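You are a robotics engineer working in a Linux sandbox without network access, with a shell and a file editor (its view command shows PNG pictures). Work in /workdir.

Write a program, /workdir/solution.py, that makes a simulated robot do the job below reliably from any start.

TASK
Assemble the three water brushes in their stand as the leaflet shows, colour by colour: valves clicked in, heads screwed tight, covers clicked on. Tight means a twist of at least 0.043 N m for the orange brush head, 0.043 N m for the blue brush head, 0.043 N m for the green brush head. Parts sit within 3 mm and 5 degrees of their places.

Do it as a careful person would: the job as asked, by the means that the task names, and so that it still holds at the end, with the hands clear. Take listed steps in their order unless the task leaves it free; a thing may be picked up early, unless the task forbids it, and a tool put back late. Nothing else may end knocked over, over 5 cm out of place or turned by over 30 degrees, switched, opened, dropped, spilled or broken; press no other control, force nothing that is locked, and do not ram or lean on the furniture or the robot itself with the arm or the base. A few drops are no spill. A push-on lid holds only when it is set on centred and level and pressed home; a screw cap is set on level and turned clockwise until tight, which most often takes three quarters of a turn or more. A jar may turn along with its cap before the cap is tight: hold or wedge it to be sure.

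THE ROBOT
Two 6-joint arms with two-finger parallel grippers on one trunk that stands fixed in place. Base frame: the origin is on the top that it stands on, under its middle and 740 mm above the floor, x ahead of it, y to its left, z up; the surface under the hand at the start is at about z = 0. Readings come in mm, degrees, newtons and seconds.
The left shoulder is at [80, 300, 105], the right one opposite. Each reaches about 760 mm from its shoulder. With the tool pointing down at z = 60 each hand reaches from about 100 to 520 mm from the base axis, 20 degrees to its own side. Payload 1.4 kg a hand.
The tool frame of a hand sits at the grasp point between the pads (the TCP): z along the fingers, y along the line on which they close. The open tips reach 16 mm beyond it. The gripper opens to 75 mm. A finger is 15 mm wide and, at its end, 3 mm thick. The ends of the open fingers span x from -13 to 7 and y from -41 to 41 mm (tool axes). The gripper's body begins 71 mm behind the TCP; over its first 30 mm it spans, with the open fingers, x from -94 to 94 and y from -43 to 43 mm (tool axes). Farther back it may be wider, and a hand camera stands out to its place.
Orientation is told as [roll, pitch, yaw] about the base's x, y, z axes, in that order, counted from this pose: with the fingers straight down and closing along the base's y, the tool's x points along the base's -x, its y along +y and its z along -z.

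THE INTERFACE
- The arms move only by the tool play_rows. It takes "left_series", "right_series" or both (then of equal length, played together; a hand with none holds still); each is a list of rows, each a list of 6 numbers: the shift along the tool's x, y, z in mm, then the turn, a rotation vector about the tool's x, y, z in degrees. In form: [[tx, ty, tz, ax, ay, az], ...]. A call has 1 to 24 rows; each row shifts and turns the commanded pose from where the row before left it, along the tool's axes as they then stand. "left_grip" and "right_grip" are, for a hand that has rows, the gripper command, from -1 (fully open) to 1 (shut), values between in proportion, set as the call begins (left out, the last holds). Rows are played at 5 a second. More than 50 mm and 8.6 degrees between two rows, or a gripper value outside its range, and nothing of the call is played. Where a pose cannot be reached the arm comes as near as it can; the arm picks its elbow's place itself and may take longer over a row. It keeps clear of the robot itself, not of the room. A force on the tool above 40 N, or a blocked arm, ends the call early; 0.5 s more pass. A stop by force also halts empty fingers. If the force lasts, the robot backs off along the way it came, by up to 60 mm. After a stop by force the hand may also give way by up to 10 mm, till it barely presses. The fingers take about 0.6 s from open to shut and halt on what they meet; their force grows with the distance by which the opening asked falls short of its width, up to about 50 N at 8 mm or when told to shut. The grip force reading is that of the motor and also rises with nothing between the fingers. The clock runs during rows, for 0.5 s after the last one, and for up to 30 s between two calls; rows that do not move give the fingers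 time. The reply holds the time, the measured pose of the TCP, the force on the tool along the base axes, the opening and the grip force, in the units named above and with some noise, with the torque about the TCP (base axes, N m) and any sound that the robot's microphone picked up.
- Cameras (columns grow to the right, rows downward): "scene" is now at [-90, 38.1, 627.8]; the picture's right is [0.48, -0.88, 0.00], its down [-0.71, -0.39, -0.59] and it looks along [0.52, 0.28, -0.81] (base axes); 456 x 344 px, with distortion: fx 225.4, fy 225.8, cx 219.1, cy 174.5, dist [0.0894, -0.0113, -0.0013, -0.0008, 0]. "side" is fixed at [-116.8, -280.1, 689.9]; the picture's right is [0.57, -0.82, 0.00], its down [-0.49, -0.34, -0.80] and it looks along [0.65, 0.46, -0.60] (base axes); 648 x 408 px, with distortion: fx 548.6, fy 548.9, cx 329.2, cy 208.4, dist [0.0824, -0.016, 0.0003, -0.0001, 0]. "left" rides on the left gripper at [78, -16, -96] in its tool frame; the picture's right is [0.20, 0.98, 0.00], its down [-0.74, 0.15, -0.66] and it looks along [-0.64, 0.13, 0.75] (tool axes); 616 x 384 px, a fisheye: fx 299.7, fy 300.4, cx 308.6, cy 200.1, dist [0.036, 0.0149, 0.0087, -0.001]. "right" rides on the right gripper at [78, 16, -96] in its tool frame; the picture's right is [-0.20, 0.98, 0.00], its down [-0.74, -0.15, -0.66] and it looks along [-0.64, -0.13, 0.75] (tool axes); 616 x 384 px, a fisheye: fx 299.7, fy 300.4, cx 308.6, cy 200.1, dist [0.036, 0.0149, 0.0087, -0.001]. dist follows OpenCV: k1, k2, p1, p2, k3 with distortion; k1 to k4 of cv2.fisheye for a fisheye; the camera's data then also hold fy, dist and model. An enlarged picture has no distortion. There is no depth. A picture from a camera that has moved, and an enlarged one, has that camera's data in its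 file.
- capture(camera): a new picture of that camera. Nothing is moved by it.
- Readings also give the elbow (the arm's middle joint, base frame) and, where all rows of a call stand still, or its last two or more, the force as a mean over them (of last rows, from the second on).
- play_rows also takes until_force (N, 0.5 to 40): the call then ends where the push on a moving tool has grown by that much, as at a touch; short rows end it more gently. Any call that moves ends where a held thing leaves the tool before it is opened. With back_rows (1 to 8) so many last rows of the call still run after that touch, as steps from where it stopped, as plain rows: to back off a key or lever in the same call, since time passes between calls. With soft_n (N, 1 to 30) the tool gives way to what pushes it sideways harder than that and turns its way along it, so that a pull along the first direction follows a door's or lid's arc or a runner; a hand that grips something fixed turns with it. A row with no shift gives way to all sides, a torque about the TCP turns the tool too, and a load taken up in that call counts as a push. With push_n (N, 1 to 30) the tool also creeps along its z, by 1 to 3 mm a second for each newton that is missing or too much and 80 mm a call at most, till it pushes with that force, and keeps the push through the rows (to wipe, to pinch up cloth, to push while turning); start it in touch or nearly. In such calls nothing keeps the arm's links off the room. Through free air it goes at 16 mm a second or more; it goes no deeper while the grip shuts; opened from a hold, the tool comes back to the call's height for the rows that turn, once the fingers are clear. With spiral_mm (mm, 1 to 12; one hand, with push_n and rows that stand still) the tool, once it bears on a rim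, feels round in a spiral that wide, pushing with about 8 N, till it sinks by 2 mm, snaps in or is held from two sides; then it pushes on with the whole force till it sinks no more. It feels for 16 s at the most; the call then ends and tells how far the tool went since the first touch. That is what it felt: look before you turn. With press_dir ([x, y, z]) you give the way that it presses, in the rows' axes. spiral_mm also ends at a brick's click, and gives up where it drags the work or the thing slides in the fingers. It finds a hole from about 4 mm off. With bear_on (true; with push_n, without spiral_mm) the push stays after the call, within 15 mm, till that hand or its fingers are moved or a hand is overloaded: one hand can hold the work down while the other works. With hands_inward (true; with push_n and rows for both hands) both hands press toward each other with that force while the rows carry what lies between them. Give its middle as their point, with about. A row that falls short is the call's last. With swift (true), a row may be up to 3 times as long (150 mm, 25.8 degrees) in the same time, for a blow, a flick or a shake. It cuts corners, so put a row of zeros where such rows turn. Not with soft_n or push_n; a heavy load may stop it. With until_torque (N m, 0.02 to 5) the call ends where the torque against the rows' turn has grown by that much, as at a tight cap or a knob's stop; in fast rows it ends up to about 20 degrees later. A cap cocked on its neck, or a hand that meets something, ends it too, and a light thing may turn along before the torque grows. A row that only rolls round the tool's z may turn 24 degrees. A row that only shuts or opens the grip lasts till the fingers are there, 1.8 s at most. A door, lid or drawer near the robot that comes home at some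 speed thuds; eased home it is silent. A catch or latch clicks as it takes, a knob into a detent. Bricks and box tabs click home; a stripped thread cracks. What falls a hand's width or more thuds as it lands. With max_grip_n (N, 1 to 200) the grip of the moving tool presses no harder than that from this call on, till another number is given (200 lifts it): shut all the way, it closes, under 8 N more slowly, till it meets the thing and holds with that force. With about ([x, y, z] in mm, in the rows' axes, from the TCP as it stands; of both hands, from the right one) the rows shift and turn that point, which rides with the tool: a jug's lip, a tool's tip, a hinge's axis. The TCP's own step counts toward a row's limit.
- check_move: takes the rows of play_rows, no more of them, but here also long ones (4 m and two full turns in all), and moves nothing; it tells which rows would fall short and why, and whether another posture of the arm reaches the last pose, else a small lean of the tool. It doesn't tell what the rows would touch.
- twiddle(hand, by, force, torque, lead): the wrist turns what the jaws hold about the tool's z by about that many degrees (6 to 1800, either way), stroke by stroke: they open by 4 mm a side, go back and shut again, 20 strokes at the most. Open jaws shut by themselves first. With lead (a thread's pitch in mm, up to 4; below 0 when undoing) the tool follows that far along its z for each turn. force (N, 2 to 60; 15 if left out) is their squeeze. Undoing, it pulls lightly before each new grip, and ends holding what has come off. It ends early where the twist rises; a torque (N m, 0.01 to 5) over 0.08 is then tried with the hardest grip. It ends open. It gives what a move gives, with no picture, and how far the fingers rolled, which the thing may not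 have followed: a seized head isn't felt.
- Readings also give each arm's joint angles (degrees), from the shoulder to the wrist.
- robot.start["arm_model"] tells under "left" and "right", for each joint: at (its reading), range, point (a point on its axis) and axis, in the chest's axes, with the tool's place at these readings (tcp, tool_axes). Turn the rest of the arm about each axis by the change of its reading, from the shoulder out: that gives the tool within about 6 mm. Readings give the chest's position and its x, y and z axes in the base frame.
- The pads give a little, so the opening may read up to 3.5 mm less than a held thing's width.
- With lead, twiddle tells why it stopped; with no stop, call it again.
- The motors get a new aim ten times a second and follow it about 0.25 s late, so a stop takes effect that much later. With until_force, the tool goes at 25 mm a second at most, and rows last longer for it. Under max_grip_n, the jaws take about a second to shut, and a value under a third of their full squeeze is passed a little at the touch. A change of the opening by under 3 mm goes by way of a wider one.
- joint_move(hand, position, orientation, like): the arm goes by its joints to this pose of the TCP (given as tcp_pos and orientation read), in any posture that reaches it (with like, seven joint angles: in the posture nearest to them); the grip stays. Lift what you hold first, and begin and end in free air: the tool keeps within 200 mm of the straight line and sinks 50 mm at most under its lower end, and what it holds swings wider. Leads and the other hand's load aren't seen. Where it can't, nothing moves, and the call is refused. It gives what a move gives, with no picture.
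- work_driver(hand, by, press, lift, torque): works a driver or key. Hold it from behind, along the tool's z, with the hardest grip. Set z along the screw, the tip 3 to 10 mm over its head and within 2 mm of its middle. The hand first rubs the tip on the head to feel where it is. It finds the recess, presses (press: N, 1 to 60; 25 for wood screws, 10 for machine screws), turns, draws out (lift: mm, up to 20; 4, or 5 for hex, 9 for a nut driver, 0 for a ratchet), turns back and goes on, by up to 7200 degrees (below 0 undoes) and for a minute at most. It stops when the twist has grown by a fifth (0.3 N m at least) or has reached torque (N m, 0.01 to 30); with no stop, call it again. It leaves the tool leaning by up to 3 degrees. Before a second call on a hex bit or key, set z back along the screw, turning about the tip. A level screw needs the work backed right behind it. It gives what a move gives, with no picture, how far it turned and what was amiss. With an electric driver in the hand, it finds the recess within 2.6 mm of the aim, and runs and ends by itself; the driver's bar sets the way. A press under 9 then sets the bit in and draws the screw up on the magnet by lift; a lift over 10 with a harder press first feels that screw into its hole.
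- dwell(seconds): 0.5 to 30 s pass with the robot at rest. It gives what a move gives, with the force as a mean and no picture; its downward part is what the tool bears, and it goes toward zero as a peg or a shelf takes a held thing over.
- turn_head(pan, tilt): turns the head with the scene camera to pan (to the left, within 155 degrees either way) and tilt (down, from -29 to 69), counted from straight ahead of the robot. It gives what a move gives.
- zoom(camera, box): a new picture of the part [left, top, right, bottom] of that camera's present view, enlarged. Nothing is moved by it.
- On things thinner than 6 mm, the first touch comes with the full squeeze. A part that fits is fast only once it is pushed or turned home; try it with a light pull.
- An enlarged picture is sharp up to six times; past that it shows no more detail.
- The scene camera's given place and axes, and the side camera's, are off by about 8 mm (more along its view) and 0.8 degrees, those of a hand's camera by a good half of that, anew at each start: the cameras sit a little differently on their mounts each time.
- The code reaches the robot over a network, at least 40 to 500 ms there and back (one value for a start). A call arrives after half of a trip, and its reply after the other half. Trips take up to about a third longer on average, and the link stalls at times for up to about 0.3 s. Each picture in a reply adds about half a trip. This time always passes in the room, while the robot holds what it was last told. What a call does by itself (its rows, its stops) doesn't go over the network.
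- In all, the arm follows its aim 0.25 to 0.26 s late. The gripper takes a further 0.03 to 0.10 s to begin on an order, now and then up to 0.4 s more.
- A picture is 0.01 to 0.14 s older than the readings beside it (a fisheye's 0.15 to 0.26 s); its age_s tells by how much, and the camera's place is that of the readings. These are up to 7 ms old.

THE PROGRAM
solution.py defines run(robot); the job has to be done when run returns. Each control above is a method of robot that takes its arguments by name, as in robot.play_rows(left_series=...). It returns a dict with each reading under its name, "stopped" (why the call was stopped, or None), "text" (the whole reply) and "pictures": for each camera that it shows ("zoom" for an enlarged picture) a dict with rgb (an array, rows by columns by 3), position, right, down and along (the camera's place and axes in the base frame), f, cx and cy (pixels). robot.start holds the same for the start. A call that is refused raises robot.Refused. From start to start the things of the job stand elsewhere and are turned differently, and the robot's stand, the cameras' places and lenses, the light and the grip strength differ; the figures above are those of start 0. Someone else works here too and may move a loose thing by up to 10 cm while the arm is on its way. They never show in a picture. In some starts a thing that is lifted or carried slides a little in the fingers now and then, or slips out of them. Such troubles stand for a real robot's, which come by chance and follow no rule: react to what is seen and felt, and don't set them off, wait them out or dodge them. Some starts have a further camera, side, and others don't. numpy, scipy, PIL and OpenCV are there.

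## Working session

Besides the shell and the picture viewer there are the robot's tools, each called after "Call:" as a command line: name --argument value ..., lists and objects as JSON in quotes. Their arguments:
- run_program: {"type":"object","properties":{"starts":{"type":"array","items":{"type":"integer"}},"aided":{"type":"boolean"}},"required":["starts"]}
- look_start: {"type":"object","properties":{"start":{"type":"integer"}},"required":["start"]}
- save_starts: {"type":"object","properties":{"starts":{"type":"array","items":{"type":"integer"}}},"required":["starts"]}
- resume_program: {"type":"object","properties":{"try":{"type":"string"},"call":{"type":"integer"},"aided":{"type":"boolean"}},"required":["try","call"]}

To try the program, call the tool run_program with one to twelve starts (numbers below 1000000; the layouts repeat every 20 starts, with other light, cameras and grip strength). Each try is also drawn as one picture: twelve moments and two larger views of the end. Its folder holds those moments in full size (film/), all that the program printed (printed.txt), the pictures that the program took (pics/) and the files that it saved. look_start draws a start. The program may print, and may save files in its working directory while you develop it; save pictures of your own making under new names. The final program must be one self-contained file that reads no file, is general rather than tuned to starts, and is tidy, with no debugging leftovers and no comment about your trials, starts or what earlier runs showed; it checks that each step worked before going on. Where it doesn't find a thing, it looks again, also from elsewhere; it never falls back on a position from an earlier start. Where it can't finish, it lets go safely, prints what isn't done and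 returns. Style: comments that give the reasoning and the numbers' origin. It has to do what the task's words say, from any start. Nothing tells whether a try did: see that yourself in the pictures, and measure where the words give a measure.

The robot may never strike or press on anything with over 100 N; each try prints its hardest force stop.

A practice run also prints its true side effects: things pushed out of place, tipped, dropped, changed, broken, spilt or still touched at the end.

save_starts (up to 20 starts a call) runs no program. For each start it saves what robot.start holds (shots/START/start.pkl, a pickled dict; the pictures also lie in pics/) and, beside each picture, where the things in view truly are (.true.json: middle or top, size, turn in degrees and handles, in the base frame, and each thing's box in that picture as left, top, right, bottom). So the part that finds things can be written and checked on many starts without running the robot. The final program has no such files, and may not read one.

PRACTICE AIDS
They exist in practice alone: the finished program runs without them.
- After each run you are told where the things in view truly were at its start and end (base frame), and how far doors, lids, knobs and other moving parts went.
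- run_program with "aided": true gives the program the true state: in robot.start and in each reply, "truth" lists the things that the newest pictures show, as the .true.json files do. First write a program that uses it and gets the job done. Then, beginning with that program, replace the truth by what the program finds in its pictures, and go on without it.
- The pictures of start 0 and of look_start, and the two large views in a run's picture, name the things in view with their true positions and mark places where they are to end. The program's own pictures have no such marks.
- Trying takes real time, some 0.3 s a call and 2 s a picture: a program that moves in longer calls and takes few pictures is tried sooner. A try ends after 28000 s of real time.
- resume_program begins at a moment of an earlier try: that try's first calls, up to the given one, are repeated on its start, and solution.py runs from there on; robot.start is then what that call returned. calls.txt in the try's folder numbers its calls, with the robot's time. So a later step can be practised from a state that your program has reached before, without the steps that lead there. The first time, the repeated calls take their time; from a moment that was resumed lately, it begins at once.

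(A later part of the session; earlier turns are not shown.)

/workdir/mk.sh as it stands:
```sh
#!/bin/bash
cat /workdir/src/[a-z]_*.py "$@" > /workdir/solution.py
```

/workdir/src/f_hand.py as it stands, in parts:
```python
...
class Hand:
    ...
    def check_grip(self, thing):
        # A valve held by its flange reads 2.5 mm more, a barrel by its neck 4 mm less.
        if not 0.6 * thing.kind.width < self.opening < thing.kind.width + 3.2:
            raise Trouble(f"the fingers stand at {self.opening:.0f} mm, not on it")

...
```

```bash
cd /workdir && cat src/g_room.py src/j_plan.py src/z_dev.py
```

```text
# ---------------------------------------------------------------- what stands where

class Thing:
    """A part of a brush. Its state goes from loose over held and set (on its place) to fast."""

    def __init__(self, colour, kind):
        self.colour, self.kind, self.state, self.pose = colour, kind, "loose", None
        self.shape = HEADS[colour] if kind is HEAD else kind.shape

    def __str__(self):
        return f"{self.colour} {self.kind.name}"


class Room:
    """What is known of the things on the board, and how they stand in the way."""

    def __init__(self):
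        self.stand, self.holes = None, {}
        self.things = {(colour, kind): Thing(colour, kind) for kind in KINDS for colour in COLOURS}

    @property
    def floor(self):
        """The board's height; until the stand is found, that of the table with a 10 mm board on it."""
        return 10.0 if self.stand is None else self.stand[2, 3] - Stand.HEIGHT

    def hole(self, colour):
        return place(self.stand, self.holes[colour])

    def set_stand(self, pose):
        """Notes the stand's pose, which is level, and takes along what is in it."""
        self.stand = frame(pose[:3, 3], turn([0, 0, np.degrees(np.arctan2(pose[1, 0], pose[0, 0]))]))
        for thing in self.things.values():
            if thing.state in ("set", "fast"):
                thing.pose = frame(self.hole(thing.colour) + thing.kind.home * UP)

    def lost(self):
        return [thing for thing in self.things.values() if thing.state == "loose" and thing.pose is None]

    def tallest(self):
        """The height under which everything stays, wherever it may have been moved to."""
        tops = [place(thing.pose, thing.shape.length * UP)[2] for thing in self.things.values() if thing.state == "fast"]
        return max(tops + [self.floor + max(shape.length for shape in HEADS.values()) + 3])

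    def clearance(self, balls, apart=(), floor=None):
        """How far balls (x, y, z, radius) keep from the floor and from all but the things in apart."""
        at = balls[:, :3]
        # The hand keeps to its own half of the table: in the other half the leaflet leans away.
        distance = np.minimum(at[:, 2] - (self.floor if floor is None else floor), at[:, 1] - 5 + 0.3 * at[:, 2])
        if self.stand is not None:
            local = place(inverse(self.stand), at)
            for half, top in (((Stand.LENGTH / 2, Stand.WIDTH / 2), 0), (np.divide(Stand.PLATE, 2), -Stand.BLOCK)):
                distance = np.minimum(distance, outside(np.c_[abs(local[:, :2]) - half, local[:, 2] - top]))
        for thing in self.things.values():
            if thing.pose is not None and thing not in apart:
                local, half = place(inverse(thing.pose), at), thing.shape.length / 2
                excess = np.c_[np.hypot(local[:, 0], local[:, 1]) - thing.shape.radius, abs(local[:, 2] - half) - half]
                distance = np.minimum(distance, outside(excess))
        return (distance - balls[:, 3]).min()

    def hiding(self, apart=(), also=(), doubt=3.0):
        """A test of which points are hidden from an eye, also by further (shape, pose) pairs.

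        Loose things were seen from afar only, so they count as doubt mm wider.
        """
        blockers = [(thing.shape, thing.pose, doubt if thing.state == "loose" else 0.8)
                    for thing in self.things.values() if thing.pose is not None and thing not in apart]

        def hidden(points, eye):
            blocked = np.zeros(len(points), bool)
            if self.stand is not None and STAND not in apart:
                back = inverse(self.stand)
                blocked = STAND.blocks(place(back, points), place(back, eye))
            for shape, pose, margin in blockers + [(*pair, 0.8) for pair in also]:
                back = inverse(pose)
                blocked |= shape.blocks(place(back, points), place(back, eye), margin)
            return blocked
        return hidden


def outside(excess):
    """Distance to a box or cylinder, from how far each coordinate lies beyond it; below 0 inside."""
    return np.linalg.norm(np.maximum(excess, 0), axis=1) + np.minimum(excess.max(1), 0)


def carried(pose, balls):
    return np.c_[place(pose, balls[:, :3]), balls[:, 3]]


def rising(arm, q):
    """Joint angles that raise the tool from q in steps of about 8 mm, straight up while that is in reach."""
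    path = [q]
    for _ in range(20):
        q = path[-1]
        higher = arm.reach(shifted(arm.true_pose(q), 8 * UP), min(4, arm.slack(q)))
        path.append(np.r_[q[0], q[1] - 0.6, max(q[2] - 0.5, min(q[2], 30)), q[3:]] if higher is None else higher)
    return path


def route(arm, room, start, goal, balls, floor=None, margin=18.0):
    """Joint angles from start up, across and down to goal, no higher than keeps margin mm clear, or None."""
    def clear(path, floor=None):
        placed = [carried(arm.true_pose(q), balls) for q in path]
        return min(min(room.clearance(at, floor=floor), arm.clearance(q, at)) for q, at in zip(path, placed))

    up, down = rising(arm, start), rising(arm, goal)
    least = min(margin, clear([start]) - 1), min(margin, clear([goal]) - 1)
    for a, b in sorted(itertools.product((0, 2, 5, 9, 14, 20), repeat=2), key=sum):
        widest = abs(down[b] - up[a]).max()
        across = list(np.linspace(up[a], down[b], int(widest / 3) + 2)[1:])
        # A short step may stay as near to things as its ends are.
        if (clear(across, floor) >= min(margin, min(least) + widest / 2)
                and clear(up[:a + 1]) >= least[0] - 2 and clear(down[:b + 1]) >= least[1] - 2):
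            return up[3:a:3] + up[a:a + 1] + across + down[:b][::3][::-1]
    return None


# ---------------------------------------------------------------- choosing how to hold things

TIPS = np.array([[7.0, 0, 16], [-4.3, 0, 16]])  # the fingertips' two corners, midway between the fingers
PAD = np.array([1.0, 0, 11])  # the middle of the patch that grips
GOOD, LEAST = 12.0, 3.0  # margins, in degrees or mm: more than GOOD is no better, less than LEAST is no use


def heading_of(way):
    return np.degrees(np.arctan2(way[1], way[0]))


def grasp(room, thing, heading, pitch, roll=0, lean=0):
    """The tool's pose to grip a thing.

    For a lying one, heading counts from the way to its foot, and lean turns the hand round its axis.
    """
    pose, kind = thing.pose, thing.kind
    if stands(pose):
        axes, (height, short) = tool_axes(heading, pitch), kind.standing
        return frame(place(pose, height * UP) - short * turn([0, 0, heading])[:, 0] - axes @ TIPS[0], axes)
    axes = tool_axes(heading_of(-pose[:3, 2]) + heading, pitch, roll)
    corners = (TIPS - TIPS.mean(0)) @ axes.T
    middle = place(pose, (kind.lying + abs(corners[0] @ pose[:3, 2])) * UP)
    # The lower corner goes well under the thing's axis, but stays 2 mm above the board.
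    depth = np.clip(middle[2] - room.floor - 2 - dip(thing, lean), 0.6 * kind.paint[2], 7)
    over = turn(lean * pose[:3, 2])
    return frame(middle + over @ ((abs(corners[0, 2]) - depth) * UP - axes @ TIPS.mean(0)), over @ axes)


def dip(thing, lean):
    """How much lower one of the open fingers, 3 mm thick, gets when the hand leans."""
    return (jaws(thing) / 2 + 3) * abs(np.sin(np.radians(lean)))


def hold_after(tool, pose):
    """A thing's pose in the tool frame once the fingers have shut on it.

    They centre it, but their pads are so soft and narrow that they take out little of a skew.
    """
    loose = inverse(tool) @ pose
    height = (PAD - loose[:3, 3]) @ loose[:3, 2]
    axis = unit(loose[:3, 2] * [1, 0.7, 1])
    return along(place(loose, height * UP) * [1, 0, 1] - height * axis, axis)


def upright(hold, foot, heading):
    """The tool's pose, with the fingers towards heading, that stands the held thing on this point."""
    ahead = unit(UP - hold[2, 2] * hold[:3, 2])
    axes = turn([0, 0, heading]) @ np.array([ahead, np.cross(hold[:3, 2], ahead), hold[:3, 2]])
    return frame(foot - axes @ hold[:3, 3], axes)


def entry(room, thing):
    """The height above the stand at which a thing's foot first meets what it goes into or over."""
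    if thing.kind is BARREL:
        return 0.0
    below = room.things[thing.colour, KINDS[KINDS.index(thing.kind) - 1]]
    return below.kind.home + below.shape.length


def jaws(thing):
    """An opening that leaves 7 mm on each side."""
    return 2 * thing.shape.radius + 14


class Planner:
    """Tries headings and pitches of the hand for reach, room and a free view, and picks the best."""

    def __init__(self, arm, room):
        self.arm, self.room = arm, room

    def margin(self, poses, balls, apart, floor=None, point=None, force=0.0):
        """The least margin at these poses; in the last, point pushes down with force."""
        least = GOOD
        for pose in poses:
            q = self.arm.reach(pose, 0)
            if q is None:
                return -np.inf
            placed = carried(pose, balls)
            least = min(least, self.arm.slack(q), self.arm.clearance(q, placed), self.room.clearance(placed, apart, floor))
        # What is asked for in a push must be in reach too, but the arm never gets there.
        return min(least, 2 * self.arm.slack(self.arm.pressing(q, point, -force * UP))) if force else least

    def blindness(self, pose, points, apart):
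        """The share of these points that the camera can't see from this pose of the tool."""
        return self.room.hiding(apart, doubt=8)(points, place(pose, self.arm.camera()[:3, 3])).mean()

    def balls(self, thing):
        return hand_balls(jaws(thing), self.arm.mount)

    def brush(self, colour):
        return [thing for thing in self.room.things.values() if thing.colour == colour and thing.state != "loose"]

    def placing(self, thing, hold):
        """The best (worth, heading) with which to put a thing, held like this, in its place."""
        hole, top, own = self.room.hole(thing.colour), entry(self.room, thing), self.brush(thing.colour)
        balls, best = self.balls(thing), (-np.inf, None)
        for aside in range(-120, 121, 10):
            heading = self.arm.bearing(hole) + aside
            poses = [upright(hold, hole + height * UP, heading) for height in (top + 20, thing.kind.home)]
            worth = self.margin(poses, balls, own, point=hold[:3, 3], force=thing.kind.push)
            if worth > LEAST:
                watched = hole + np.maximum(top - np.arange(0, 50, 10), 1)[:, None] * UP
                # From the arm's own side, the left, the hand has the most room.
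                worth -= 6 * self.blindness(shifted(poses[0], -17 * UP), watched, own) + 0.02 * abs(aside + 15)
                best = max(best, (worth, heading))
        return best

    def stances(self, thing):
        """Ways to grip a loose thing, as (cost in mm of margin, (heading, pitch, roll, lean))."""
        if stands(thing.pose):
            bearing = self.arm.bearing(thing.pose[:3, 3])
            # At about 58 degrees the thing's side lies along the whole of the pad.
            return [(0.015 * abs(aside) + 0.12 * abs(pitch - 58), (bearing + aside, pitch, 0, 0))
                    for aside in range(-120, 121, 10) for pitch in range(30, 76, 5)]
        # Far out the wrist can't rise, so the camera hangs low and may have to dodge the stand. A lean
        # keeps the pads square on the thing, if there is room under it; gripping askew is the last resort.
        height = place(thing.pose, thing.kind.lying * UP)[2] - self.room.floor
        leans = [lean for lean in range(-30, 31, 10) if lean == 0 or dip(thing, lean) < height - 3]
        return [(0.6 * abs(askew) + 0.08 * abs(lean) + 0.03 * abs(pitch - 50), (askew, pitch, roll, lean))
                for askew in range(-24, 25, 4) for pitch in range(34, 91, 2) for roll in (0, 180) for lean in leans]

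    def picking(self, thing, least=LEAST):
        """The best stance to grip a loose thing so that it can also be placed."""
        balls, placings, best = self.balls(thing), {}, (-np.inf, None)
        watched = place(thing.pose, np.linspace(*thing.kind.paint[:2], 6)[:, None] * UP)
        for cost, stance in sorted(self.stances(thing)):
            if GOOD - cost <= best[0]:
                break
            pose = grasp(self.room, thing, *stance)
            floor = place(pose, TIPS)[:, 2].min() - dip(thing, stance[3]) - GOOD  # the fingertips are meant to go low
            margin = self.margin([pose, shifted(pose, 12 * UP)], balls, [thing], floor)
            if margin > least and margin - cost > best[0]:
                if stance[1:3] not in placings:
                    placings[stance[1:3]] = self.placing(thing, hold_after(pose, thing.pose))[0]
                worth = margin - cost - 6 * self.blindness(pose, watched, [thing]) + placings[stance[1:3]] - GOOD
                best = max(best, (worth, stance), key=lambda option: option[0])
        if best[1] is None:
            raise Trouble("no way to grip it leaves the hand room")
        return best[1]

    def turning(self, thing, force):
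        """The (pitch, first heading, last heading) of the longest clockwise stroke on a thing in the stand."""
        balls, own, best = self.balls(thing), self.brush(thing.colour), (0, None)
        bearing = self.arm.bearing(thing.pose[:3, 3])
        for pitch in range(40, 71, 5):
            run = []
            for heading in bearing + np.arange(80, -81, -5):
                pose = grasp(self.room, thing, heading, pitch)
                free = self.margin([shifted(pose, 15 * UP), pose], balls, own, point=PAD, force=force) > 6
                run = run + [heading] if free else []
                if run:
                    best = max(best, (run[0] - run[-1] + 0.1 * pitch, (pitch, run[0], run[-1])))
        if best[1] is None:
            raise Trouble("the hand has no room at the brush")
        return best[1]


import pickle,base64,copy,time,sys
np.set_printoptions(precision=2,suppress=True,linewidth=200)
LOG=open('log.txt','w')
_print=print
def P(*a): _print(*a,file=LOG,flush=True)
KEEP=[]; PICS=open('pics.pkl','wb')
_note=Hand.note
def note(s,r):
    _note(s,r)
    extra=[l for l in r['text'].split('\n') if l and not l.startswith(('time_s','left_','right_','chest','head pan','left joints allow'))]
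    P('   .',getattr(s.robot,'n',0),r['time_s'],r.get('stopped') or '',s.pose[:3,3].round(1),'lead',(s.aim[:3,3]-np.array(r['left_tcp_pos'])).round(0) if hasattr(s,'aim') else '','F',r['left_contact_force'],'g',r['left_opening'],' | '.join(extra)[:300])
Hand.note=note
SHAPES=dict({'STAND':STAND},**{k.name.upper()+'.shape':k.shape for k in KINDS},**{f'HEADS[{c!r}]':h for c,h in HEADS.items()})
def flush():
    while KEEP: pickle.dump(KEEP.pop(0),PICS)
    PICS.flush()
_view=Hand.view; COUNT=[0]
def view(s,picture):
    v=_view(s,picture); flush(); v.id=COUNT[0]; COUNT[0]+=1
    f=sys._getframe(2)
    v.rec=dict(jpg=cv2.imencode('.jpg',v.rgb,[1,93])[1],focal=v.focal,centre=v.centre,fisheye=v.fisheye,q=s.q,opening=s.opening,pose=v.pose,tool=v.tool,tag=f.f_code.co_name,items=[],floor=ROOM[0].floor,stand=ROOM[0].stand)
    KEEP.append(v.rec); P('pic',v.id,v.rec['tag']); return v
Hand.view=view
_fit=Fit.__init__
def fit(s,view,shape,guess,*a,**k):
    _fit(s,view,shape,guess,*a,**k); name=next((n for n,x in SHAPES.items() if x is shape),None); who=sys._getframe(1).f_code.co_name
    if name and hasattr(view,'rec') and (who not in('recognise','<listcomp>') or s.support>.7):
        view.rec['items'].append((name,s.pose)); view.rec['tag']+=f' {s.support:.2f}'
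        P('   fit',who,name,f'{s.support:.2f}','at',s.pose[:3,3].round(1),'axis',s.pose[:3,2],'moved',(s.pose[:3,3]-guess[:3,3]).round(1))
Fit.__init__=fit
ROOM=[None]; _room=Room.__init__
def room(s): _room(s); ROOM[0]=s
Room.__init__=room
class Counted:
    def __init__(s,r): s.r=r; s.n=0; s.start=r.start; s.Refused=r.Refused
    def __getattr__(s,k):
        def f(**a):
            s.n+=1; r=getattr(s.r,k)(**a)
            if r.get('time_s',0)>LIMIT or time.time()-T0>REAL: raise SystemExit('dev time limit')
            return r
        return f

LIMIT=2600; REAL=4200; T0=time.time(); RESUME=None; CK={}; STOP_AFTER=None
def print(*a): _print(*a); P('PRINT',*a)
def traced(cls,name,show=True):
    f=getattr(cls,name)
    def g(s,*a,**k):
        P('>>',name,*[str(x) if isinstance(x,Thing) else np.round(x,1) if isinstance(x,(float,tuple)) else '' for x in a])
        r=f(s,*a,**k)
        if r is not None and not isinstance(r,Fit) and np.size(r)<8: P('<<',name,np.round(np.array(r,float),2))
        return r
    setattr(cls,name,g)
for n in ('picking','turning'): traced(Planner,n)
for n in ('pick','set_on','push_home','screw','recover','put_back'): traced(Job,n)
for n in ('miss','above_home'): traced(Gauge,n)
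traced(Hand,'wiggle'); traced(Scout,'look_again')
_fh=Job.foot_height
def fh(s):
    r=_fh(s)
    if r!=getattr(s,'_fh',None): P('   foot',round(r,1))
    s._fh=r; return r
Job.foot_height=fh
_sa=Gauge.held
def see_held(g,v):
    s=g.hand; old=s.hold; r=_sa(g,v); d=np.linalg.norm(s.hold[:3,3]-old[:3,3]); a=angle(s.hold[:3,2],old[:3,2])
    P('   hold',s.hold[:3,3].round(1),'ang',round(np.degrees(np.arctan2(s.hold[0,2],-s.hold[2,2])),1),'SLIP %.1f mm %.1f deg'%(d,a) if d>2.5 or a>3 else ''); return r
Gauge.held=see_held
def truth(job):
    T=job.robot.capture(camera='side').get('truth') if job.robot.start.get('truth') else None
    return {x['name']:x for x in T or []}
_regrip=Job.regrip
def regrip(s,t,*a):
    T=truth(s); b,h=T.get(t.colour+' brush barrel'),T.get(t.colour+' brush head')
    if b and h: P('REL',t.colour,(h['yaw']-b['yaw']+180)%360-180,'barrel',b['yaw'],b['tilt'],h['foot_top_z'])
    _regrip(s,t,*a)
Job.regrip=regrip
_mount=Job.mount
def mount(job,thing):
    hand,room=job.hand,job.room; name=f'{thing.colour}_{thing.kind.name}'
    st=dict(hand.robot.start); st['pictures']={}; fi=dict(hand.first); fi['pictures']={'left':dict(fi['pictures']['left'],rgb=None)}
    CK[name]=copy.deepcopy(dict(n=hand.robot.n,start=st,first=fi,arm=hand.arm.__dict__,hand={a:(b if a!='reply' else {x:y for x,y in b.items() if x!='pictures'}) for a,b in hand.__dict__.items() if a not in('robot','arm','first','held')},
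        stand=room.stand,holes=room.holes,things={(c,k.name):{a:b for a,b in t.__dict__.items() if a not in('shape','kind')} for (c,k),t in room.things.items()}))
    pickle.dump(CK,open('ckpt.pkl','wb')); P('CHECKPOINT',name,hand.robot.n,'t',hand.reply['time_s'],'cpu',round(time.process_time()),'real',round(time.time()-T0))
    if thing.state!='fast': _mount(job,thing)
    if name==STOP_AFTER: raise Trouble('dev stop')
Job.mount=mount
_run=run; _job=Job.__init__
def run(robot):
    robot=Counted(robot)
    if RESUME:
        c=pickle.loads(base64.b64decode(RESUME)); c['first']['pictures']['left']['rgb']=np.zeros((384,616,3),np.uint8); robot.start=c['start']; robot.n=c['n']; robot.capture=robot.dwell=lambda **k:c['first']
        def init(job,r):
            _job(job,r); del robot.capture,robot.dwell; job.hand.arm.__dict__.update(c['arm']); job.hand.__dict__.update(c['hand']); job.room.stand=c['stand']; job.room.holes=c['holes']
            for (col,k),t in job.room.things.items(): t.__dict__.update(c['things'][col,k.name])
            job.scout.calibrate=lambda:None
            fp=job.scout.find_parts; job.scout.find_parts=lambda first=(): fp(first) if len(first) else None
        Job.__init__=init
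    try: _run(robot)
    except SystemExit as e: print(e)
    except Exception as e:
        import traceback; P(traceback.format_exc()); print('CRASH',repr(e))
    finally: flush(); P('END calls',robot.n,'pics',COUNT,'cpu',round(time.process_time()),'real',round(time.time()-T0))
```

```bash
cd /workdir && cat src/d_shapes.py src/e_calib.py src/i_eyes.py
```

```text
# ---------------------------------------------------------------- the kit's shapes
# All sizes are in mm and were measured in enlarged pictures of the kit.

COLOURS = ("orange", "blue", "green")


class Stand:
    """A wooden block on a black plate. Its frame: middle of the top, y towards the labels."""

    LENGTH, WIDTH, BLOCK, HEIGHT, PITCH, HOLE, LABEL = 184.0, 44.0, 31.3, 40.0, 65.0, 7.6, 15.5
    PLATE = (200.0, 70.0)
    HOLES = np.array([[-PITCH, 0, 0], [0, 0, 0], [PITCH, 0, 0]])

    def __init__(self):
        edges = [self.rectangle([0, 0, 0], self.LENGTH, self.WIDTH, 3, False),
                 self.rectangle([0, 0, -self.BLOCK], self.LENGTH, self.WIDTH, 4, True)]
        around = np.linspace(0, 2 * np.pi, 24, endpoint=False)
        radial = np.c_[np.cos(around), np.sin(around), 0 * around]
        for hole in self.HOLES:
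            edges.append(np.c_[hole + self.HOLE * radial, 2 * np.cross(UP, radial), 0 * radial + UP])
            edges.append(self.rectangle(hole + [0, self.LABEL, 0.3], 28, 8, 2.5, False))
        self.points, self.tangents, self.faces = np.split(np.vstack(edges), 3, axis=1)

    @staticmethod
    def rectangle(middle, length, width, spacing, on_walls):
        rows = []
        for way, out, size, depth in (([1, 0, 0], [0, 1, 0], length, width), ([0, 1, 0], [1, 0, 0], width, length)):
            for side in (np.array(out), -np.array(out)):
                for s in np.linspace(-1, 1, int(size / spacing)) * (size / 2 - 1.5):
                    rows.append(np.r_[middle + side * depth / 2 + s * np.array(way), spacing * np.array(way),
                                      side if on_walls else UP])
        return np.array(rows)

    def outline(self, pose, eye):
        points, axes = place(pose, self.points), pose[:3, :3]
        return points, self.tangents @ axes.T, (unit(eye - points) * (self.faces @ axes.T)).sum(1) > 0.12

    def blocks(self, points, eye):
        """Whether the block stands between points and eye, all in the stand's own frame."""
        corners = np.array([[-self.LENGTH / 2, -self.WIDTH / 2, -self.HEIGHT], [self.LENGTH / 2, self.WIDTH / 2, 0.5]])
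        cuts = np.sort((corners[:, None] - points) / (eye - points + 1e-9), axis=0)
        return cuts[0].max(1).clip(0) < cuts[1].min(1).clip(max=1)


class Round:
    """A turned part. Its frame: middle of the end that goes down, z up along its axis.

    sides are (from, to, radius, radius) pieces of its wall. rings are (height, radius) edges
    round it; the ones in mouths are openings in its top.
    """

    def __init__(self, sides, rings, mouths=()):
        self.sides = np.array(sides, float)
        self.length, self.radius = self.sides[:, 1].max(), self.sides[:, 2:].max()
        self.flanks = np.array([[a + s * (b - a), ra + s * (rb - ra), (rb - ra) / (b - a), side]
                                for a, b, ra, rb in sides for side in (-1, 1) if b - a > 1.5
                                for s in (np.arange(int((b - a) / 0.8)) + 1) / (int((b - a) / 0.8) + 1)])
        self.rings = np.array([[h, r, t, (h, r) in mouths] for h, r in list(rings) + list(mouths)
                               for t in np.linspace(0, 2 * np.pi, int(8 * r), endpoint=False)])

    def outline(self, pose, eye):
        eye = place(inverse(pose), eye)
        bearing, off_axis = np.arctan2(eye[1], eye[0]), np.hypot(eye[0], eye[1]) + 1e-6
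        h, r, taper, side = self.flanks.T
        grazing = (r + taper * (eye[2] - h)) / off_axis
        t = bearing + side * np.arccos(np.clip(grazing, -1, 1))
        flank = np.c_[r * np.cos(t), r * np.sin(t), h], 0.8 * np.c_[taper * np.cos(t), taper * np.sin(t), 1 + 0 * t]
        h, r, t, mouth = self.rings.T
        ring = np.c_[r * np.cos(t), r * np.sin(t), h], 0.8 * np.c_[-np.sin(t), np.cos(t), 0 * t]
        points, tangents = np.vstack([flank[0], ring[0]]), np.vstack([flank[1], ring[1]])
        visible = ~self.blocks(points, eye, -0.08)
        visible[:len(grazing)] &= abs(grazing) < 0.9
        visible[len(grazing):] = np.where(mouth, eye[2] > h + 0.2 * off_axis, visible[len(grazing):])
        return place(pose, points), tangents @ pose[:3, :3].T, visible

    def blocks(self, points, eye, margin):
        """Whether the part stands between points and eye, all in the part's own frame."""
        way = eye - points
        way[:, 2] += 1e-6
        nearest = -(points[:, :2] * way[:, :2]).sum(1) / ((way[:, :2] ** 2).sum(1) + 1e-9)
        blocked = np.zeros(len(points), bool)
        for a, b, ra, rb in self.sides:
            ends = np.sort([(h - points[:, 2]) / way[:, 2] for h in (a - margin, b + margin)], axis=0)
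            ends = np.clip(ends, 0, 1)
            at = points + np.clip(nearest, *ends)[:, None] * way
            inside = np.hypot(at[:, 0], at[:, 1]) < np.interp(at[:, 2], [a, b], [ra, rb]) + margin
            blocked |= inside & (ends[1] > ends[0])
        return blocked


class Fingers:
    """The outline of the wide open fingertips, in the tool frame."""

    def __init__(self, opening):
        outer = [(7, 3.35, 14), (7, 7.75, -11.3), (7, 14.7, -28)]
        inner = [(6.5, 0.1, 16), (-4.25, 0.1, 16), (-27.2, 0.1, -10)]
        rows = []
        for side, line in itertools.product((-1, 1), (outer, inner)):
            line = (np.array(line) + [0, opening / 2, 0]) * [1, side, 1]
            for a, b in zip(line, line[1:]):
                rows += [np.r_[a + s * (b - a), (b - a) / 20] for s in np.linspace(0.12, 0.88, 16)]
        self.points, self.tangents = np.split(np.array(rows), 2, axis=1)

    def outline(self, pose, eye):
        return place(pose, self.points), self.tangents @ pose[:3, :3].T, np.ones(len(self.points), bool)


def head_shape(knee, nozzle, root, belly, length):
    """A collar, a dark ferrule that narrows from knee to nozzle, and a tuft of bristles."""
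    tuft = 48.1 + np.array([0, 0.26, 0.66, 1]) * (length - 48.1)
    return Round([(0, 23, 8.2, 8.2), (23, 23.7, 8.2, 7.5), (23.7, knee, 6, 6), (knee, 48.1, 6, nozzle),
                  (*tuft[:2], root, belly), (*tuft[1:3], belly, 0.57 * belly), (*tuft[2:], 0.57 * belly, 0.2)],
                 [(0, 8.2), (20.6, 8.2), (23.7, 6), (48.1, root)])


HEADS = {"orange": head_shape(34.7, 2.3, 1.7, 1.77, 60.4), "blue": head_shape(33.9, 2.75, 2.3, 2.47, 63.4),
         "green": head_shape(33.2, 3.2, 3.1, 3.37, 66.5)}
STAND = Stand()


@dataclass(eq=False)
class Kind:
    """What is alike in the three colours. Places along a part count from its foot, the end that goes down."""

    name: str
    shape: Round
    paint: tuple     # its coloured stretch: from, to, radius
    width: float     # the opening that the gripper reads on it
    standing: tuple  # gripped standing: the lower fingertip corner's place, and how far short of the axis
    lying: float     # gripped lying: the place of the fingertip corner nearest to the foot
    catch: float     # the foot's height above the stand's top when it is caught on a rim,
    rest: float      # when it is merely set on,
    home: float      # and when it is fast
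    fit: float       # how far off centre it is still felt into place
    feel: float      # N: the push for that, so light that it doesn't swing in the fingers
    push: float      # N: the push to plan for in putting it on


# A lying barrel is gripped between its neck and the posts of its cradle, which end at 85 mm. A
# valve is gripped above its flange, and a head or cover low down, where it is steadiest.
BARREL = Kind("barrel", Round([(0, 84, 7.57, 7.57), (84, 95.6, 7.5, 7.5), (95.6, 96, 7.5, 7.1),
                               (96, 103.5, 5.6, 5.6), (103.5, 104, 5.6, 5.1)],
                              [(0.6, 7.57), (45.4, 7.57), (79.7, 7.57), (84, 7.57), (95.6, 7.5), (96, 5.6), (103.5, 5.6)],
                              [(103.5, 3.72)]),
              paint=(45.4, 96, 7.5), width=13.7, standing=(75, 5), lying=90.5,
              catch=0, rest=-32, home=-32, fit=1.5, feel=1.5, push=6)
VALVE = Kind("valve", Round([(0, 2, 2.43, 3.39), (2, 12.1, 3.39, 3.39), (12.1, 14.3, 5.33, 5.33),
                             (14.3, 23, 4.07, 4.07), (23, 24, 4.07, 3.03)],
                            [(0, 2.43), (12.1, 5.33), (14.3, 5.33), (14.3, 4.07), (23, 4.07), (24, 3.03)]),
             paint=(0, 24, 4.1), width=6.8, standing=(17, 2.5), lying=16,
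             catch=70.6, rest=67, home=60, fit=1.1, feel=2.5, push=19)
HEAD = Kind("head", None, paint=(0, 23.7, 8.2), width=15.2, standing=(6, 5), lying=7,
            catch=74.3, rest=68.3, home=64, fit=1.4, feel=2.5, push=4)
COVER = Kind("cover", Round([(0, 47.3, 8.5, 8.5), (47.3, 48.1, 8.5, 7.6)], [(0.1, 8.5), (43.7, 8.5), (48.1, 7.6)]),
             paint=(0, 48, 8.5), width=15.6, standing=(14, 5), lying=18,
             catch=97, rest=89, home=87.7, fit=1.8, feel=1.5, push=13)
KINDS = (BARREL, VALVE, HEAD, COVER)  # in the leaflet's order


# ---------------------------------------------------------------- calibration on the stand

def seat_camera(hand):
    """Finds how the camera sits on the hand, from where it sees the open fingertips."""
    arm, tool = hand.arm, hand.pose
    view = hand.zoom(place(tool, [[7, side * hand.opening / 2, 0] for side in (-1, 1)]), 15)
    view.hand = []
    lever = view.eye - tool[:3, 3]
    fit = Fit(view, Fingers(hand.opening), view.tool, spread_of(4, 0.5, lever=lever))
    if fit.support < 0.6:
        return False
    arm.errors[8:] = arm.expected[8:] = gap(inverse(fit.pose) @ view.pose, arm.mount)
    effect = np.kron(np.eye(2), tool[:3, :3].T)
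    effect[:3, 3:] = tool[:3, :3].T @ np.radians(np.cross(np.eye(3), lever).T)
    arm.doubt[8:, 8:] = effect @ (fit.spread + spread_of(0.3, 0.2)) @ effect.T
    return True


def calibrate(arm, sightings, stand):
    """Sets the arm's errors so that all sightings of the stand agree, and gives the stand's pose.

    A sighting is (read joint angles, the camera's pose, a Fit of the stand from there).
    """
    measured = []
    for q, camera, fit in sightings:
        # Play in the joints moves the camera by about 0.5 mm and 0.12 degrees from pose to pose.
        spread = fit.spread + spread_of(0.5, 0.12, lever=camera[:3, 3] - fit.pose[:3, 3])
        measured.append((q, camera, fit.pose, inverse(np.linalg.cholesky(spread))))

    trust = inverse(np.linalg.cholesky(arm.doubt))

    def misses(x):
        errors, pose = x[:14], nudged(stand, np.r_[x[14:17], 0, 0, x[17]])
        rows = [weight @ gap(camera @ inverse(arm.true_pose(q, errors) @ arm.camera(errors)) @ pose, seen)
                for q, camera, seen, weight in measured]
        return np.concatenate(rows + [trust @ (errors - arm.expected), x[14:] / 30])

    best = least_squares(misses, np.r_[arm.errors, np.zeros(4)], loss="soft_l1", f_scale=2.0, max_nfev=15)
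    arm.errors = best.x[:14]
    return nudged(stand, np.r_[best.x[14:17], 0, 0, best.x[17]])


# ---------------------------------------------------------------- looking round

# Where to look, spread over the left arm's half of the table: x, y, and from which side (1 is left).
LOOKOUTS = [(x, y, side) for y, side in ((180, 1), (260, -1), (80, 1)) for x in (480, 330, 220, 680)]
# Views of the stand that set each joint quite differently: heading (from the arm's bearing),
# pitch, roll and distance.
CALIBRATION = [(6, 66, 0, 240), (-39, 60, 0, 230), (56, 58, 0, 230), (-64, 45, 180, 260),
               (-59, 58, 0, 220), (16, 45, 0, 250), (-14, 55, 45, 230), (11, 50, -50, 240)]


class Scout:
    """Finds the stand and the parts with the hand's camera, which is the one that can get close."""

    def __init__(self, hand, room):
        self.hand, self.arm, self.room = hand, hand.arm, room

    def sight(self, axes):
        """The way the camera sees past the fingertips, 18 degrees below the picture's middle."""
        return axes @ self.arm.camera()[:3, :3] @ turn([18, 0, 0]) @ UP

    def go_and_see(self, target, stances):
        """A wide view of the target from the first (tool axes, distance) that is safe, or None."""
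        balls, floor = self.hand.balls(), self.room.tallest()
        for axes, distance in stances:
            pose = frame(target - distance * self.sight(axes) - axes @ self.arm.camera()[:3, 3], axes)
            q, placed = self.arm.reach(pose, 4), carried(pose, balls)
            if q is not None and min(self.room.clearance(placed, floor=floor), self.arm.clearance(q, placed)) > 25:
                path = route(self.arm, self.room, self.hand.q, q, balls, floor, 22)
                if path is not None:
                    self.hand.follow(path)
                    return self.hand.look()
        return None

    def views(self, lookouts):
        """Wide views of these places, each from as steeply above as the wrist allows."""
        for x, y, side in lookouts:
            target = np.array([x, y, self.room.floor + 20])
            stances = [(tool_axes(self.arm.bearing(target) - side * heading, pitch, roll), distance)
                       for heading in (0, 20, 40, 60) for pitch in (80, 70, 60, 50)
                       for roll in (0, 90, -90, 180) for distance in (265, 320, 380)]
            view = self.go_and_see(target, sorted(stances, key=lambda stance: round(self.sight(stance[0])[2], 1)))
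            if view is not None:
                yield view

    def find_stand(self, first=()):
        for view in self.views(list(first) + LOOKOUTS):
            fit = find_stand(view, self.room.floor + Stand.HEIGHT)
            if fit is not None:
                self.room.set_stand(fit.pose)
                return view, fit
        raise Trouble("the stand is nowhere to be seen")

    def calibrate(self):
        """Finds the stand, and from views all round it the arm's errors and the holes' colours."""
        seat_camera(self.hand)
        view, fit = self.find_stand()
        sightings, seen = [(self.hand.q, view.pose, fit)], [(view, fit.pose)]
        self.room.set_stand(calibrate(self.arm, sightings, self.room.stand))
        for heading, pitch, roll, distance in CALIBRATION:
            middle = self.room.stand[:3, 3]
            axes = tool_axes(self.arm.bearing(middle) + heading, pitch, roll)
            view = self.go_and_see(middle, [(axes, distance), (axes, distance + 30)])
            fit = view and Fit(view, STAND, self.room.stand, spread_of(12, 3))
            if fit and fit.support > 0.75:
                sightings.append((self.hand.q, view.pose, fit))
                seen.append((view, fit.pose))
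                self.room.set_stand(calibrate(self.arm, sightings, self.room.stand))
        if len(sightings) < 5:
            raise Trouble("the stand was seen from too few sides to calibrate the arm")
        self.room.holes = read_labels(seen)

    def known(self, view, colour, pixels):
        """Whether these pixels belong to a label of the stand or to a thing whose place is known."""
        ray = view.ray(pixels.mean(0))
        points = [self.room.hole(colour) + self.room.stand[:3, :3] @ [0, Stand.LABEL + 4, z] for z in (0, -15)]
        for thing in self.room.things.values():
            if thing.colour == colour and thing.pose is not None:
                points += [place(thing.pose, h * UP) for h in np.linspace(*thing.kind.paint[:2], 5)]
        return np.linalg.norm(np.cross(np.array(points) - view.eye, ray), axis=1).min() < 11

    def identify(self, view):
        """Notes each lost thing that this enlarged view shows, those in front first."""
        for colour, pixels, _ in sorted(blobs(view, self.room.floor + 15), key=lambda b: np.linalg.norm(b[2] - view.eye)):
            # What a finger or the picture's edge cuts off could pass for something else.
            rim = cv2.convexHull(pixels)[:, 0]
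            rim = view.on_level(rim + 6 * unit(rim - pixels.mean(0)), self.room.floor + 15)
            if view.shows(rim).all() and not self.known(view, colour, pixels):
                trials = [(*recognise(view, self.room, self.room.things[colour, kind], pixels), kind) for kind in KINDS]
                # A barrel's coloured stretch would pass for a cover, but never a cover for a whole barrel.
                score, fit, kind = max(trials, key=lambda trial: trial[0] * (1.3 if trial[2] is BARREL else 1))
                if score > 0.6 and self.room.things[colour, kind] in self.room.lost():
                    self.room.things[colour, kind].pose = fit.pose

    def find_parts(self, first=()):
        """Looks for the lost things, first at these places, till they are all found."""
        for wide in self.views(list(first) + LOOKOUTS):
            looked_at = []
            for colour, pixels, at in blobs(wide, self.room.floor + 15):
                wanted = any(thing.colour == colour for thing in self.room.lost())
                if wanted and not self.known(wide, colour, pixels) and all(np.linalg.norm(at - a) > 25 for a in looked_at):
                    looked_at.append(at)
                    self.identify(self.hand.zoom(at[None], 80))
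            if not self.room.lost():
                return

    def look_again(self, near):
        """When one thing has moved, others may have: finds the stand and the loose things anew."""
        self.find_stand([(*self.room.stand[:2, 3], 1)])
        former = {thing: thing.pose for thing in self.room.things.values() if thing.state == "loose"}
        for thing in former:
            thing.pose = None
        try:
            self.find_parts([(*near[:2], 1)])
        finally:
            # What doesn't show now may only be hidden, so the hand keeps clear of its last place.
            for thing in self.room.lost():
                thing.pose = former[thing]
```

```bash
cd /workdir && python - <<'E'
import re
p='src/f_hand.py'; s=open(p).read()
s=s.replace("""        # A valve held by its flange reads 2.5 mm more, a barrel by its neck 4 mm less.
        if not 0.6 * thing.kind.width < self.opening < thing.kind.width + 3.2:""","""        # A light or skew grip reads up to 4 mm more, a barrel held by its neck 4 mm less.
        if not 0.6 * thing.kind.width < self.opening < thing.kind.width + 5:""")
open(p,'w').write(s)
E
./mk.sh; python -c "import ast;ast.parse(open('solution.py').read())"
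```

```text
(no output)
```

Call:
run_program --starts '[0,1,2,3,5,7]'

```text
start 0: the program ran to its end; ended at 1776 s after 681 calls; force stops 0; side effects: none; picture: runs/051_start0/film.png
truly, at the start (base frame, mm): orange brush barrel middle [721.0, 189.0, 22.0], turned 90.0 degrees; blue brush barrel middle [721.0, 129.0, 22.0], turned 90.0 degrees; green brush barrel middle [721.0, 249.0, 22.0], turned 90.0 degrees; orange brush valve middle [335.0, 130.0, 22.0], turned 180.0 degrees; orange brush head middle [270.0, 250.0, 39.0], turned 180.0 degrees; orange bristle cover middle [205.0, 190.0, 33.0], turned 180.0 degrees; blue brush valve middle [335.0, 250.0, 22.0], turned 180.0 degrees; blue brush head middle [270.0, 190.0, 40.0], turned 180.0 degrees; blue bristle cover middle [205.0, 130.0, 33.0], turned 180.0 degrees; green brush valve middle [335.0, 190.0, 22.0], turned 180.0 degrees; green brush head middle [270.0, 130.0, 42.0], turned 180.0 degrees; green bristle cover middle [205.0, 250.0, 33.0], turned 180.0 degrees; water brush stand middle [485.0, 180.0, 29.0], turned 180.0 degrees; brush project board middle [485.0, 160.0, 12.0], turned 180.0 degrees; water brush leaflet middle [538.0, -149.0, 133.0], turned 178.0 degrees
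truly, at the end (base frame, mm): orange brush barrel middle [549.0, 180.0, 69.0], turned 129.0 degrees; blue brush barrel middle [485.0, 180.0, 69.0], turned 137.0 degrees; green brush barrel middle [420.0, 180.0, 69.0], turned -63.0 degrees; orange brush valve middle [549.0, 180.0, 121.0], turned -49.0 degrees; orange brush head middle [549.0, 180.0, 143.0], turned -98.0 degrees; orange bristle cover middle [549.0, 180.0, 161.0], turned 165.0 degrees; blue brush valve middle [485.0, 180.0, 121.0], turned -93.0 degrees; blue brush head middle [485.0, 180.0, 144.0], turned -85.0 degrees; blue bristle cover middle [485.0, 180.0, 161.0], turned -165.0 degrees; green brush valve middle [420.0, 180.0, 121.0], turned -162.0 degrees; green brush head middle [420.0, 180.0, 146.0], turned -155.0 degrees; green bristle cover middle [420.0, 180.0, 161.0], turned 141.0 degrees; water brush leaflet middle [538.0, -149.0, 133.0], turned 178.0 degrees; water brush stand middle [485.0, 180.0, 29.0], turned 180.0 degrees; brush project board middle [485.0, 160.0, 12.0], turned 180.0 degrees
green head: there is no clear way for the arm
orange cover: there is no clear way for the arm
All three brushes are assembled.

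start 1: the program ran to its end; ended at 1788 s after 635 calls; force stops 0; side effects: none; picture: runs/051_start1/film.png
truly, at the start (base frame, mm): orange brush barrel middle [721.0, 189.0, 22.0], turned 90.0 degrees; blue brush barrel middle [721.0, 129.0, 22.0], turned 90.0 degrees; green brush barrel middle [721.0, 249.0, 22.0], turned 90.0 degrees; orange brush valve middle [335.0, 130.0, 22.0], turned 180.0 degrees; orange brush head middle [270.0, 250.0, 39.0], turned 180.0 degrees; orange bristle cover middle [205.0, 190.0, 33.0], turned 180.0 degrees; blue brush valve middle [335.0, 250.0, 22.0], turned 180.0 degrees; blue brush head middle [270.0, 190.0, 40.0], turned 180.0 degrees; blue bristle cover middle [205.0, 130.0, 33.0], turned 180.0 degrees; green brush valve middle [335.0, 190.0, 22.0], turned 180.0 degrees; green brush head middle [270.0, 130.0, 42.0], turned 180.0 degrees; green bristle cover middle [205.0, 250.0, 33.0], turned 180.0 degrees; water brush stand middle [485.0, 180.0, 29.0], turned 180.0 degrees; brush project board middle [485.0, 160.0, 12.0], turned 180.0 degrees; water brush leaflet middle [531.0, -145.0, 133.0], turned -177.0 degrees
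truly, at the end (base frame, mm): orange brush barrel middle [549.0, 180.0, 69.0], turned 107.0 degrees; blue brush barrel middle [485.0, 180.0, 69.0], turned -60.0 degrees; green brush barrel middle [419.0, 180.0, 69.0], turned -124.0 degrees; orange brush valve middle [549.0, 180.0, 121.0], turned -73.0 degrees; orange brush head middle [549.0, 180.0, 143.0], turned -123.0 degrees; orange bristle cover middle [549.0, 180.0, 161.0], turned 166.0 degrees; blue brush valve middle [485.0, 180.0, 121.0], turned -162.0 degrees; blue brush head middle [485.0, 180.0, 144.0], turned -156.0 degrees; blue bristle cover middle [485.0, 180.0, 161.0], turned -163.0 degrees; green brush valve middle [419.0, 180.0, 121.0], turned 131.0 degrees; green brush head middle [419.0, 180.0, 146.0], turned 139.0 degrees; green bristle cover middle [419.0, 180.0, 161.0], turned -119.0 degrees; water brush leaflet middle [531.0, -145.0, 133.0], turned -177.0 degrees; water brush stand middle [484.0, 180.0, 29.0], turned 180.0 degrees; brush project board middle [485.0, 160.0, 12.0], turned 180.0 degrees
orange cover: there is no clear way for the arm
All three brushes are assembled.

start 2: the program ran to its end; ended at 1742 s after 684 calls; force stops 0; side effects: none; picture: runs/051_start2/film.png
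truly, at the start (base frame, mm): orange brush barrel middle [721.0, 189.0, 22.0], turned 90.0 degrees; blue brush barrel middle [721.0, 129.0, 22.0], turned 90.0 degrees; green brush barrel middle [721.0, 249.0, 22.0], turned 90.0 degrees; orange brush valve middle [335.0, 130.0, 22.0], turned 180.0 degrees; orange brush head middle [270.0, 250.0, 39.0], turned 180.0 degrees; orange bristle cover middle [205.0, 190.0, 33.0], turned 180.0 degrees; blue brush valve middle [335.0, 250.0, 22.0], turned 180.0 degrees; blue brush head middle [270.0, 190.0, 40.0], turned 180.0 degrees; blue bristle cover middle [205.0, 130.0, 33.0], turned 180.0 degrees; green brush valve middle [335.0, 190.0, 22.0], turned 180.0 degrees; green brush head middle [270.0, 130.0, 42.0], turned 180.0 degrees; green bristle cover middle [205.0, 250.0, 33.0], turned 180.0 degrees; water brush stand middle [485.0, 180.0, 29.0], turned 180.0 degrees; water brush leaflet middle [465.0, -142.0, 133.0], turned -177.0 degrees; brush project board middle [485.0, 160.0, 12.0], turned 180.0 degrees
truly, at the end (base frame, mm): orange brush barrel middle [550.0, 180.0, 69.0], turned 11.0 degrees; blue brush barrel middle [485.0, 180.0, 69.0], turned -135.0 degrees; green brush barrel middle [420.0, 180.0, 69.0], turned -58.0 degrees; orange brush valve middle [550.0, 180.0, 121.0], turned -45.0 degrees; orange brush head middle [550.0, 180.0, 143.0], turned -92.0 degrees; orange bristle cover middle [550.0, 180.0, 161.0], turned 167.0 degrees; blue brush valve middle [485.0, 180.0, 121.0], turned 122.0 degrees; blue brush head middle [485.0, 180.0, 144.0], turned 131.0 degrees; blue bristle cover middle [485.0, 180.0, 161.0], turned -165.0 degrees; green brush valve middle [420.0, 180.0, 121.0], turned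 -160.0 degrees; green brush head middle [420.0, 180.0, 146.0], turned -144.0 degrees; green bristle cover middle [420.0, 180.0, 161.0], turned 141.0 degrees; water brush leaflet middle [465.0, -142.0, 133.0], turned -177.0 degrees; water brush stand middle [485.0, 180.0, 29.0], turned 180.0 degrees; brush project board middle [485.0, 160.0, 12.0], turned 180.0 degrees
green head: there is no clear way for the arm
orange cover: there is no clear way for the arm
All three brushes are assembled.

start 3: the program ran to its end; ended at 1564 s after 620 calls; force stops 0; side effects: none; picture: runs/051_start3/film.png
truly, at the start (base frame, mm): orange brush barrel middle [721.0, 189.0, 22.0], turned 90.0 degrees; blue brush barrel middle [721.0, 129.0, 22.0], turned 90.0 degrees; green brush barrel middle [721.0, 249.0, 22.0], turned 90.0 degrees; orange brush valve middle [335.0, 130.0, 22.0], turned 180.0 degrees; orange brush head middle [270.0, 250.0, 39.0], turned 180.0 degrees; orange bristle cover middle [205.0, 190.0, 33.0], turned 180.0 degrees; blue brush valve middle [335.0, 250.0, 22.0], turned 180.0 degrees; blue brush head middle [270.0, 190.0, 40.0], turned 180.0 degrees; blue bristle cover middle [205.0, 130.0, 33.0], turned 180.0 degrees; green brush valve middle [335.0, 190.0, 22.0], turned 180.0 degrees; green brush head middle [270.0, 130.0, 42.0], turned 180.0 degrees; green bristle cover middle [205.0, 250.0, 33.0], turned 180.0 degrees; water brush stand middle [485.0, 180.0, 29.0], turned 180.0 degrees; water brush leaflet middle [380.0, -130.0, 133.0], turned -175.0 degrees; brush project board middle [485.0, 160.0, 12.0], turned 180.0 degrees
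truly, at the end (base frame, mm): orange brush barrel middle [549.0, 180.0, 69.0], turned 135.0 degrees; blue brush barrel middle [484.0, 180.0, 69.0], turned 15.0 degrees; green brush barrel middle [420.0, 180.0, 69.0], turned -56.0 degrees; orange brush valve middle [549.0, 180.0, 121.0], turned -48.0 degrees; orange brush head middle [549.0, 180.0, 143.0], turned -86.0 degrees; orange bristle cover middle [549.0, 180.0, 161.0], turned 167.0 degrees; blue brush valve middle [484.0, 180.0, 121.0], turned -87.0 degrees; blue brush head middle [484.0, 180.0, 144.0], turned -79.0 degrees; blue bristle cover middle [484.0, 180.0, 161.0], turned -171.0 degrees; green brush valve middle [420.0, 180.0, 121.0], turned -161.0 degrees; green brush head middle [420.0, 180.0, 146.0], turned -153.0 degrees; green bristle cover middle [420.0, 180.0, 161.0], turned 140.0 degrees; water brush leaflet middle [380.0, -130.0, 133.0], turned -175.0 degrees; water brush stand middle [484.0, 180.0, 29.0], turned 180.0 degrees; brush project board middle [485.0, 160.0, 12.0], turned 180.0 degrees
green head: there is no clear way for the arm
orange cover: there is no clear way for the arm
All three brushes are assembled.

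start 5: the program ran to its end; ended at 2178 s after 828 calls; force stops 0; side effects: none; picture: runs/051_start5/film.png
truly, at the start (base frame, mm): orange brush barrel middle [721.0, 189.0, 22.0], turned 90.0 degrees; blue brush barrel middle [721.0, 129.0, 22.0], turned 90.0 degrees; green brush barrel middle [721.0, 249.0, 22.0], turned 90.0 degrees; orange brush valve middle [335.0, 130.0, 22.0], turned 180.0 degrees; orange brush head middle [270.0, 250.0, 39.0], turned 180.0 degrees; orange bristle cover middle [205.0, 190.0, 33.0], turned 180.0 degrees; blue brush valve middle [335.0, 250.0, 22.0], turned 180.0 degrees; blue brush head middle [270.0, 190.0, 40.0], turned 180.0 degrees; blue bristle cover middle [205.0, 130.0, 33.0], turned 180.0 degrees; green brush valve middle [335.0, 190.0, 22.0], turned 180.0 degrees; green brush head middle [270.0, 130.0, 42.0], turned 180.0 degrees; green bristle cover middle [205.0, 250.0, 33.0], turned 180.0 degrees; water brush stand middle [485.0, 180.0, 29.0], turned 180.0 degrees; brush project board middle [485.0, 160.0, 12.0], turned 180.0 degrees; water brush leaflet middle [540.0, -156.0, 133.0], turned 169.0 degrees
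truly, at the end (base frame, mm): orange brush barrel middle [550.0, 180.0, 69.0], turned 134.0 degrees; blue brush barrel middle [485.0, 180.0, 69.0], turned 12.0 degrees; green brush barrel middle [420.0, 180.0, 69.0], turned -61.0 degrees; orange brush valve middle [550.0, 180.0, 121.0], turned -46.0 degrees; orange brush head middle [550.0, 180.0, 143.0], turned -84.0 degrees; orange bristle cover middle [550.0, 180.0, 161.0], turned -30.0 degrees; blue brush valve middle [485.0, 180.0, 121.0], turned -77.0 degrees; blue brush head middle [485.0, 180.0, 144.0], turned -84.0 degrees; blue bristle cover middle [485.0, 180.0, 161.0], turned -166.0 degrees; green brush valve middle [420.0, 180.0, 121.0], turned -163.0 degrees; green brush head middle [420.0, 180.0, 146.0], turned -148.0 degrees; green bristle cover middle [420.0, 180.0, 161.0], turned 141.0 degrees; water brush leaflet middle [540.0, -156.0, 133.0], turned 169.0 degrees; water brush stand middle [485.0, 180.0, 29.0], turned 180.0 degrees; brush project board middle [485.0, 160.0, 12.0], turned 180.0 degrees
green head: there is no clear way for the arm
orange cover: there is no clear way for the arm
orange cover: the arm stopped (out of reach)
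orange cover: held like this, it can't be brought to its place
orange cover: it is not seen where it was
orange cover: it sits 2.2 mm too high
All three brushes are assembled.

start 7: the program ran to its end; ended at 2032 s after 725 calls; force stops 0; side effects: none; picture: runs/051_start7/film.png
truly, at the start (base frame, mm): orange brush barrel middle [721.0, 189.0, 22.0], turned 90.0 degrees; blue brush barrel middle [721.0, 129.0, 22.0], turned 90.0 degrees; green brush barrel middle [721.0, 249.0, 22.0], turned 90.0 degrees; orange brush valve middle [335.0, 130.0, 22.0], turned 180.0 degrees; orange brush head middle [270.0, 250.0, 39.0], turned 180.0 degrees; orange bristle cover middle [205.0, 190.0, 33.0], turned 180.0 degrees; blue brush valve middle [335.0, 250.0, 22.0], turned 180.0 degrees; blue brush head middle [270.0, 190.0, 40.0], turned 180.0 degrees; blue bristle cover middle [205.0, 130.0, 33.0], turned 180.0 degrees; green brush valve middle [335.0, 190.0, 22.0], turned 180.0 degrees; green brush head middle [270.0, 130.0, 42.0], turned 180.0 degrees; green bristle cover middle [205.0, 250.0, 33.0], turned 180.0 degrees; water brush stand middle [485.0, 180.0, 29.0], turned 180.0 degrees; water brush leaflet middle [417.0, -135.0, 133.0], turned -178.0 degrees; brush project board middle [485.0, 160.0, 12.0], turned 180.0 degrees
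truly, at the end (base frame, mm): orange brush barrel middle [551.0, 186.0, 69.0], turned -133.0 degrees; blue brush barrel middle [486.0, 184.0, 69.0], turned 11.0 degrees; green brush barrel middle [421.0, 181.0, 69.0], turned -133.0 degrees; orange brush valve middle [551.0, 186.0, 121.0], turned 165.0 degrees; orange brush head middle [551.0, 186.0, 143.0], turned 127.0 degrees; orange bristle cover middle [551.0, 186.0, 161.0], turned 167.0 degrees; blue brush valve middle [486.0, 184.0, 121.0], turned -93.0 degrees; blue brush head middle [486.0, 184.0, 144.0], turned -86.0 degrees; blue bristle cover middle [486.0, 184.0, 161.0], turned -164.0 degrees; green brush valve middle [421.0, 181.0, 121.0], turned 131.0 degrees; green brush head middle [421.0, 181.0, 146.0], turned 135.0 degrees; green bristle cover middle [421.0, 181.0, 161.0], turned 132.0 degrees; water brush leaflet middle [417.0, -135.0, 133.0], turned -178.0 degrees; water brush stand middle [485.0, 184.0, 29.0], turned -178.0 degrees; brush project board middle [485.0, 160.0, 12.0], turned -180.0 degrees
orange head: the arm stopped (out of reach)
orange head: the fingers stand at 0 mm, not on it
orange head: the fingers stand at 0 mm, not on it
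orange head: the arm stopped (stopped in row 1 (left hand): the held thing left the tool; the commanded pose is now the measured one)
green head: there is no clear way for the arm
orange cover: there is no clear way for the arm
green cover: there is no clear way for the arm
All three brushes are assembled.
```

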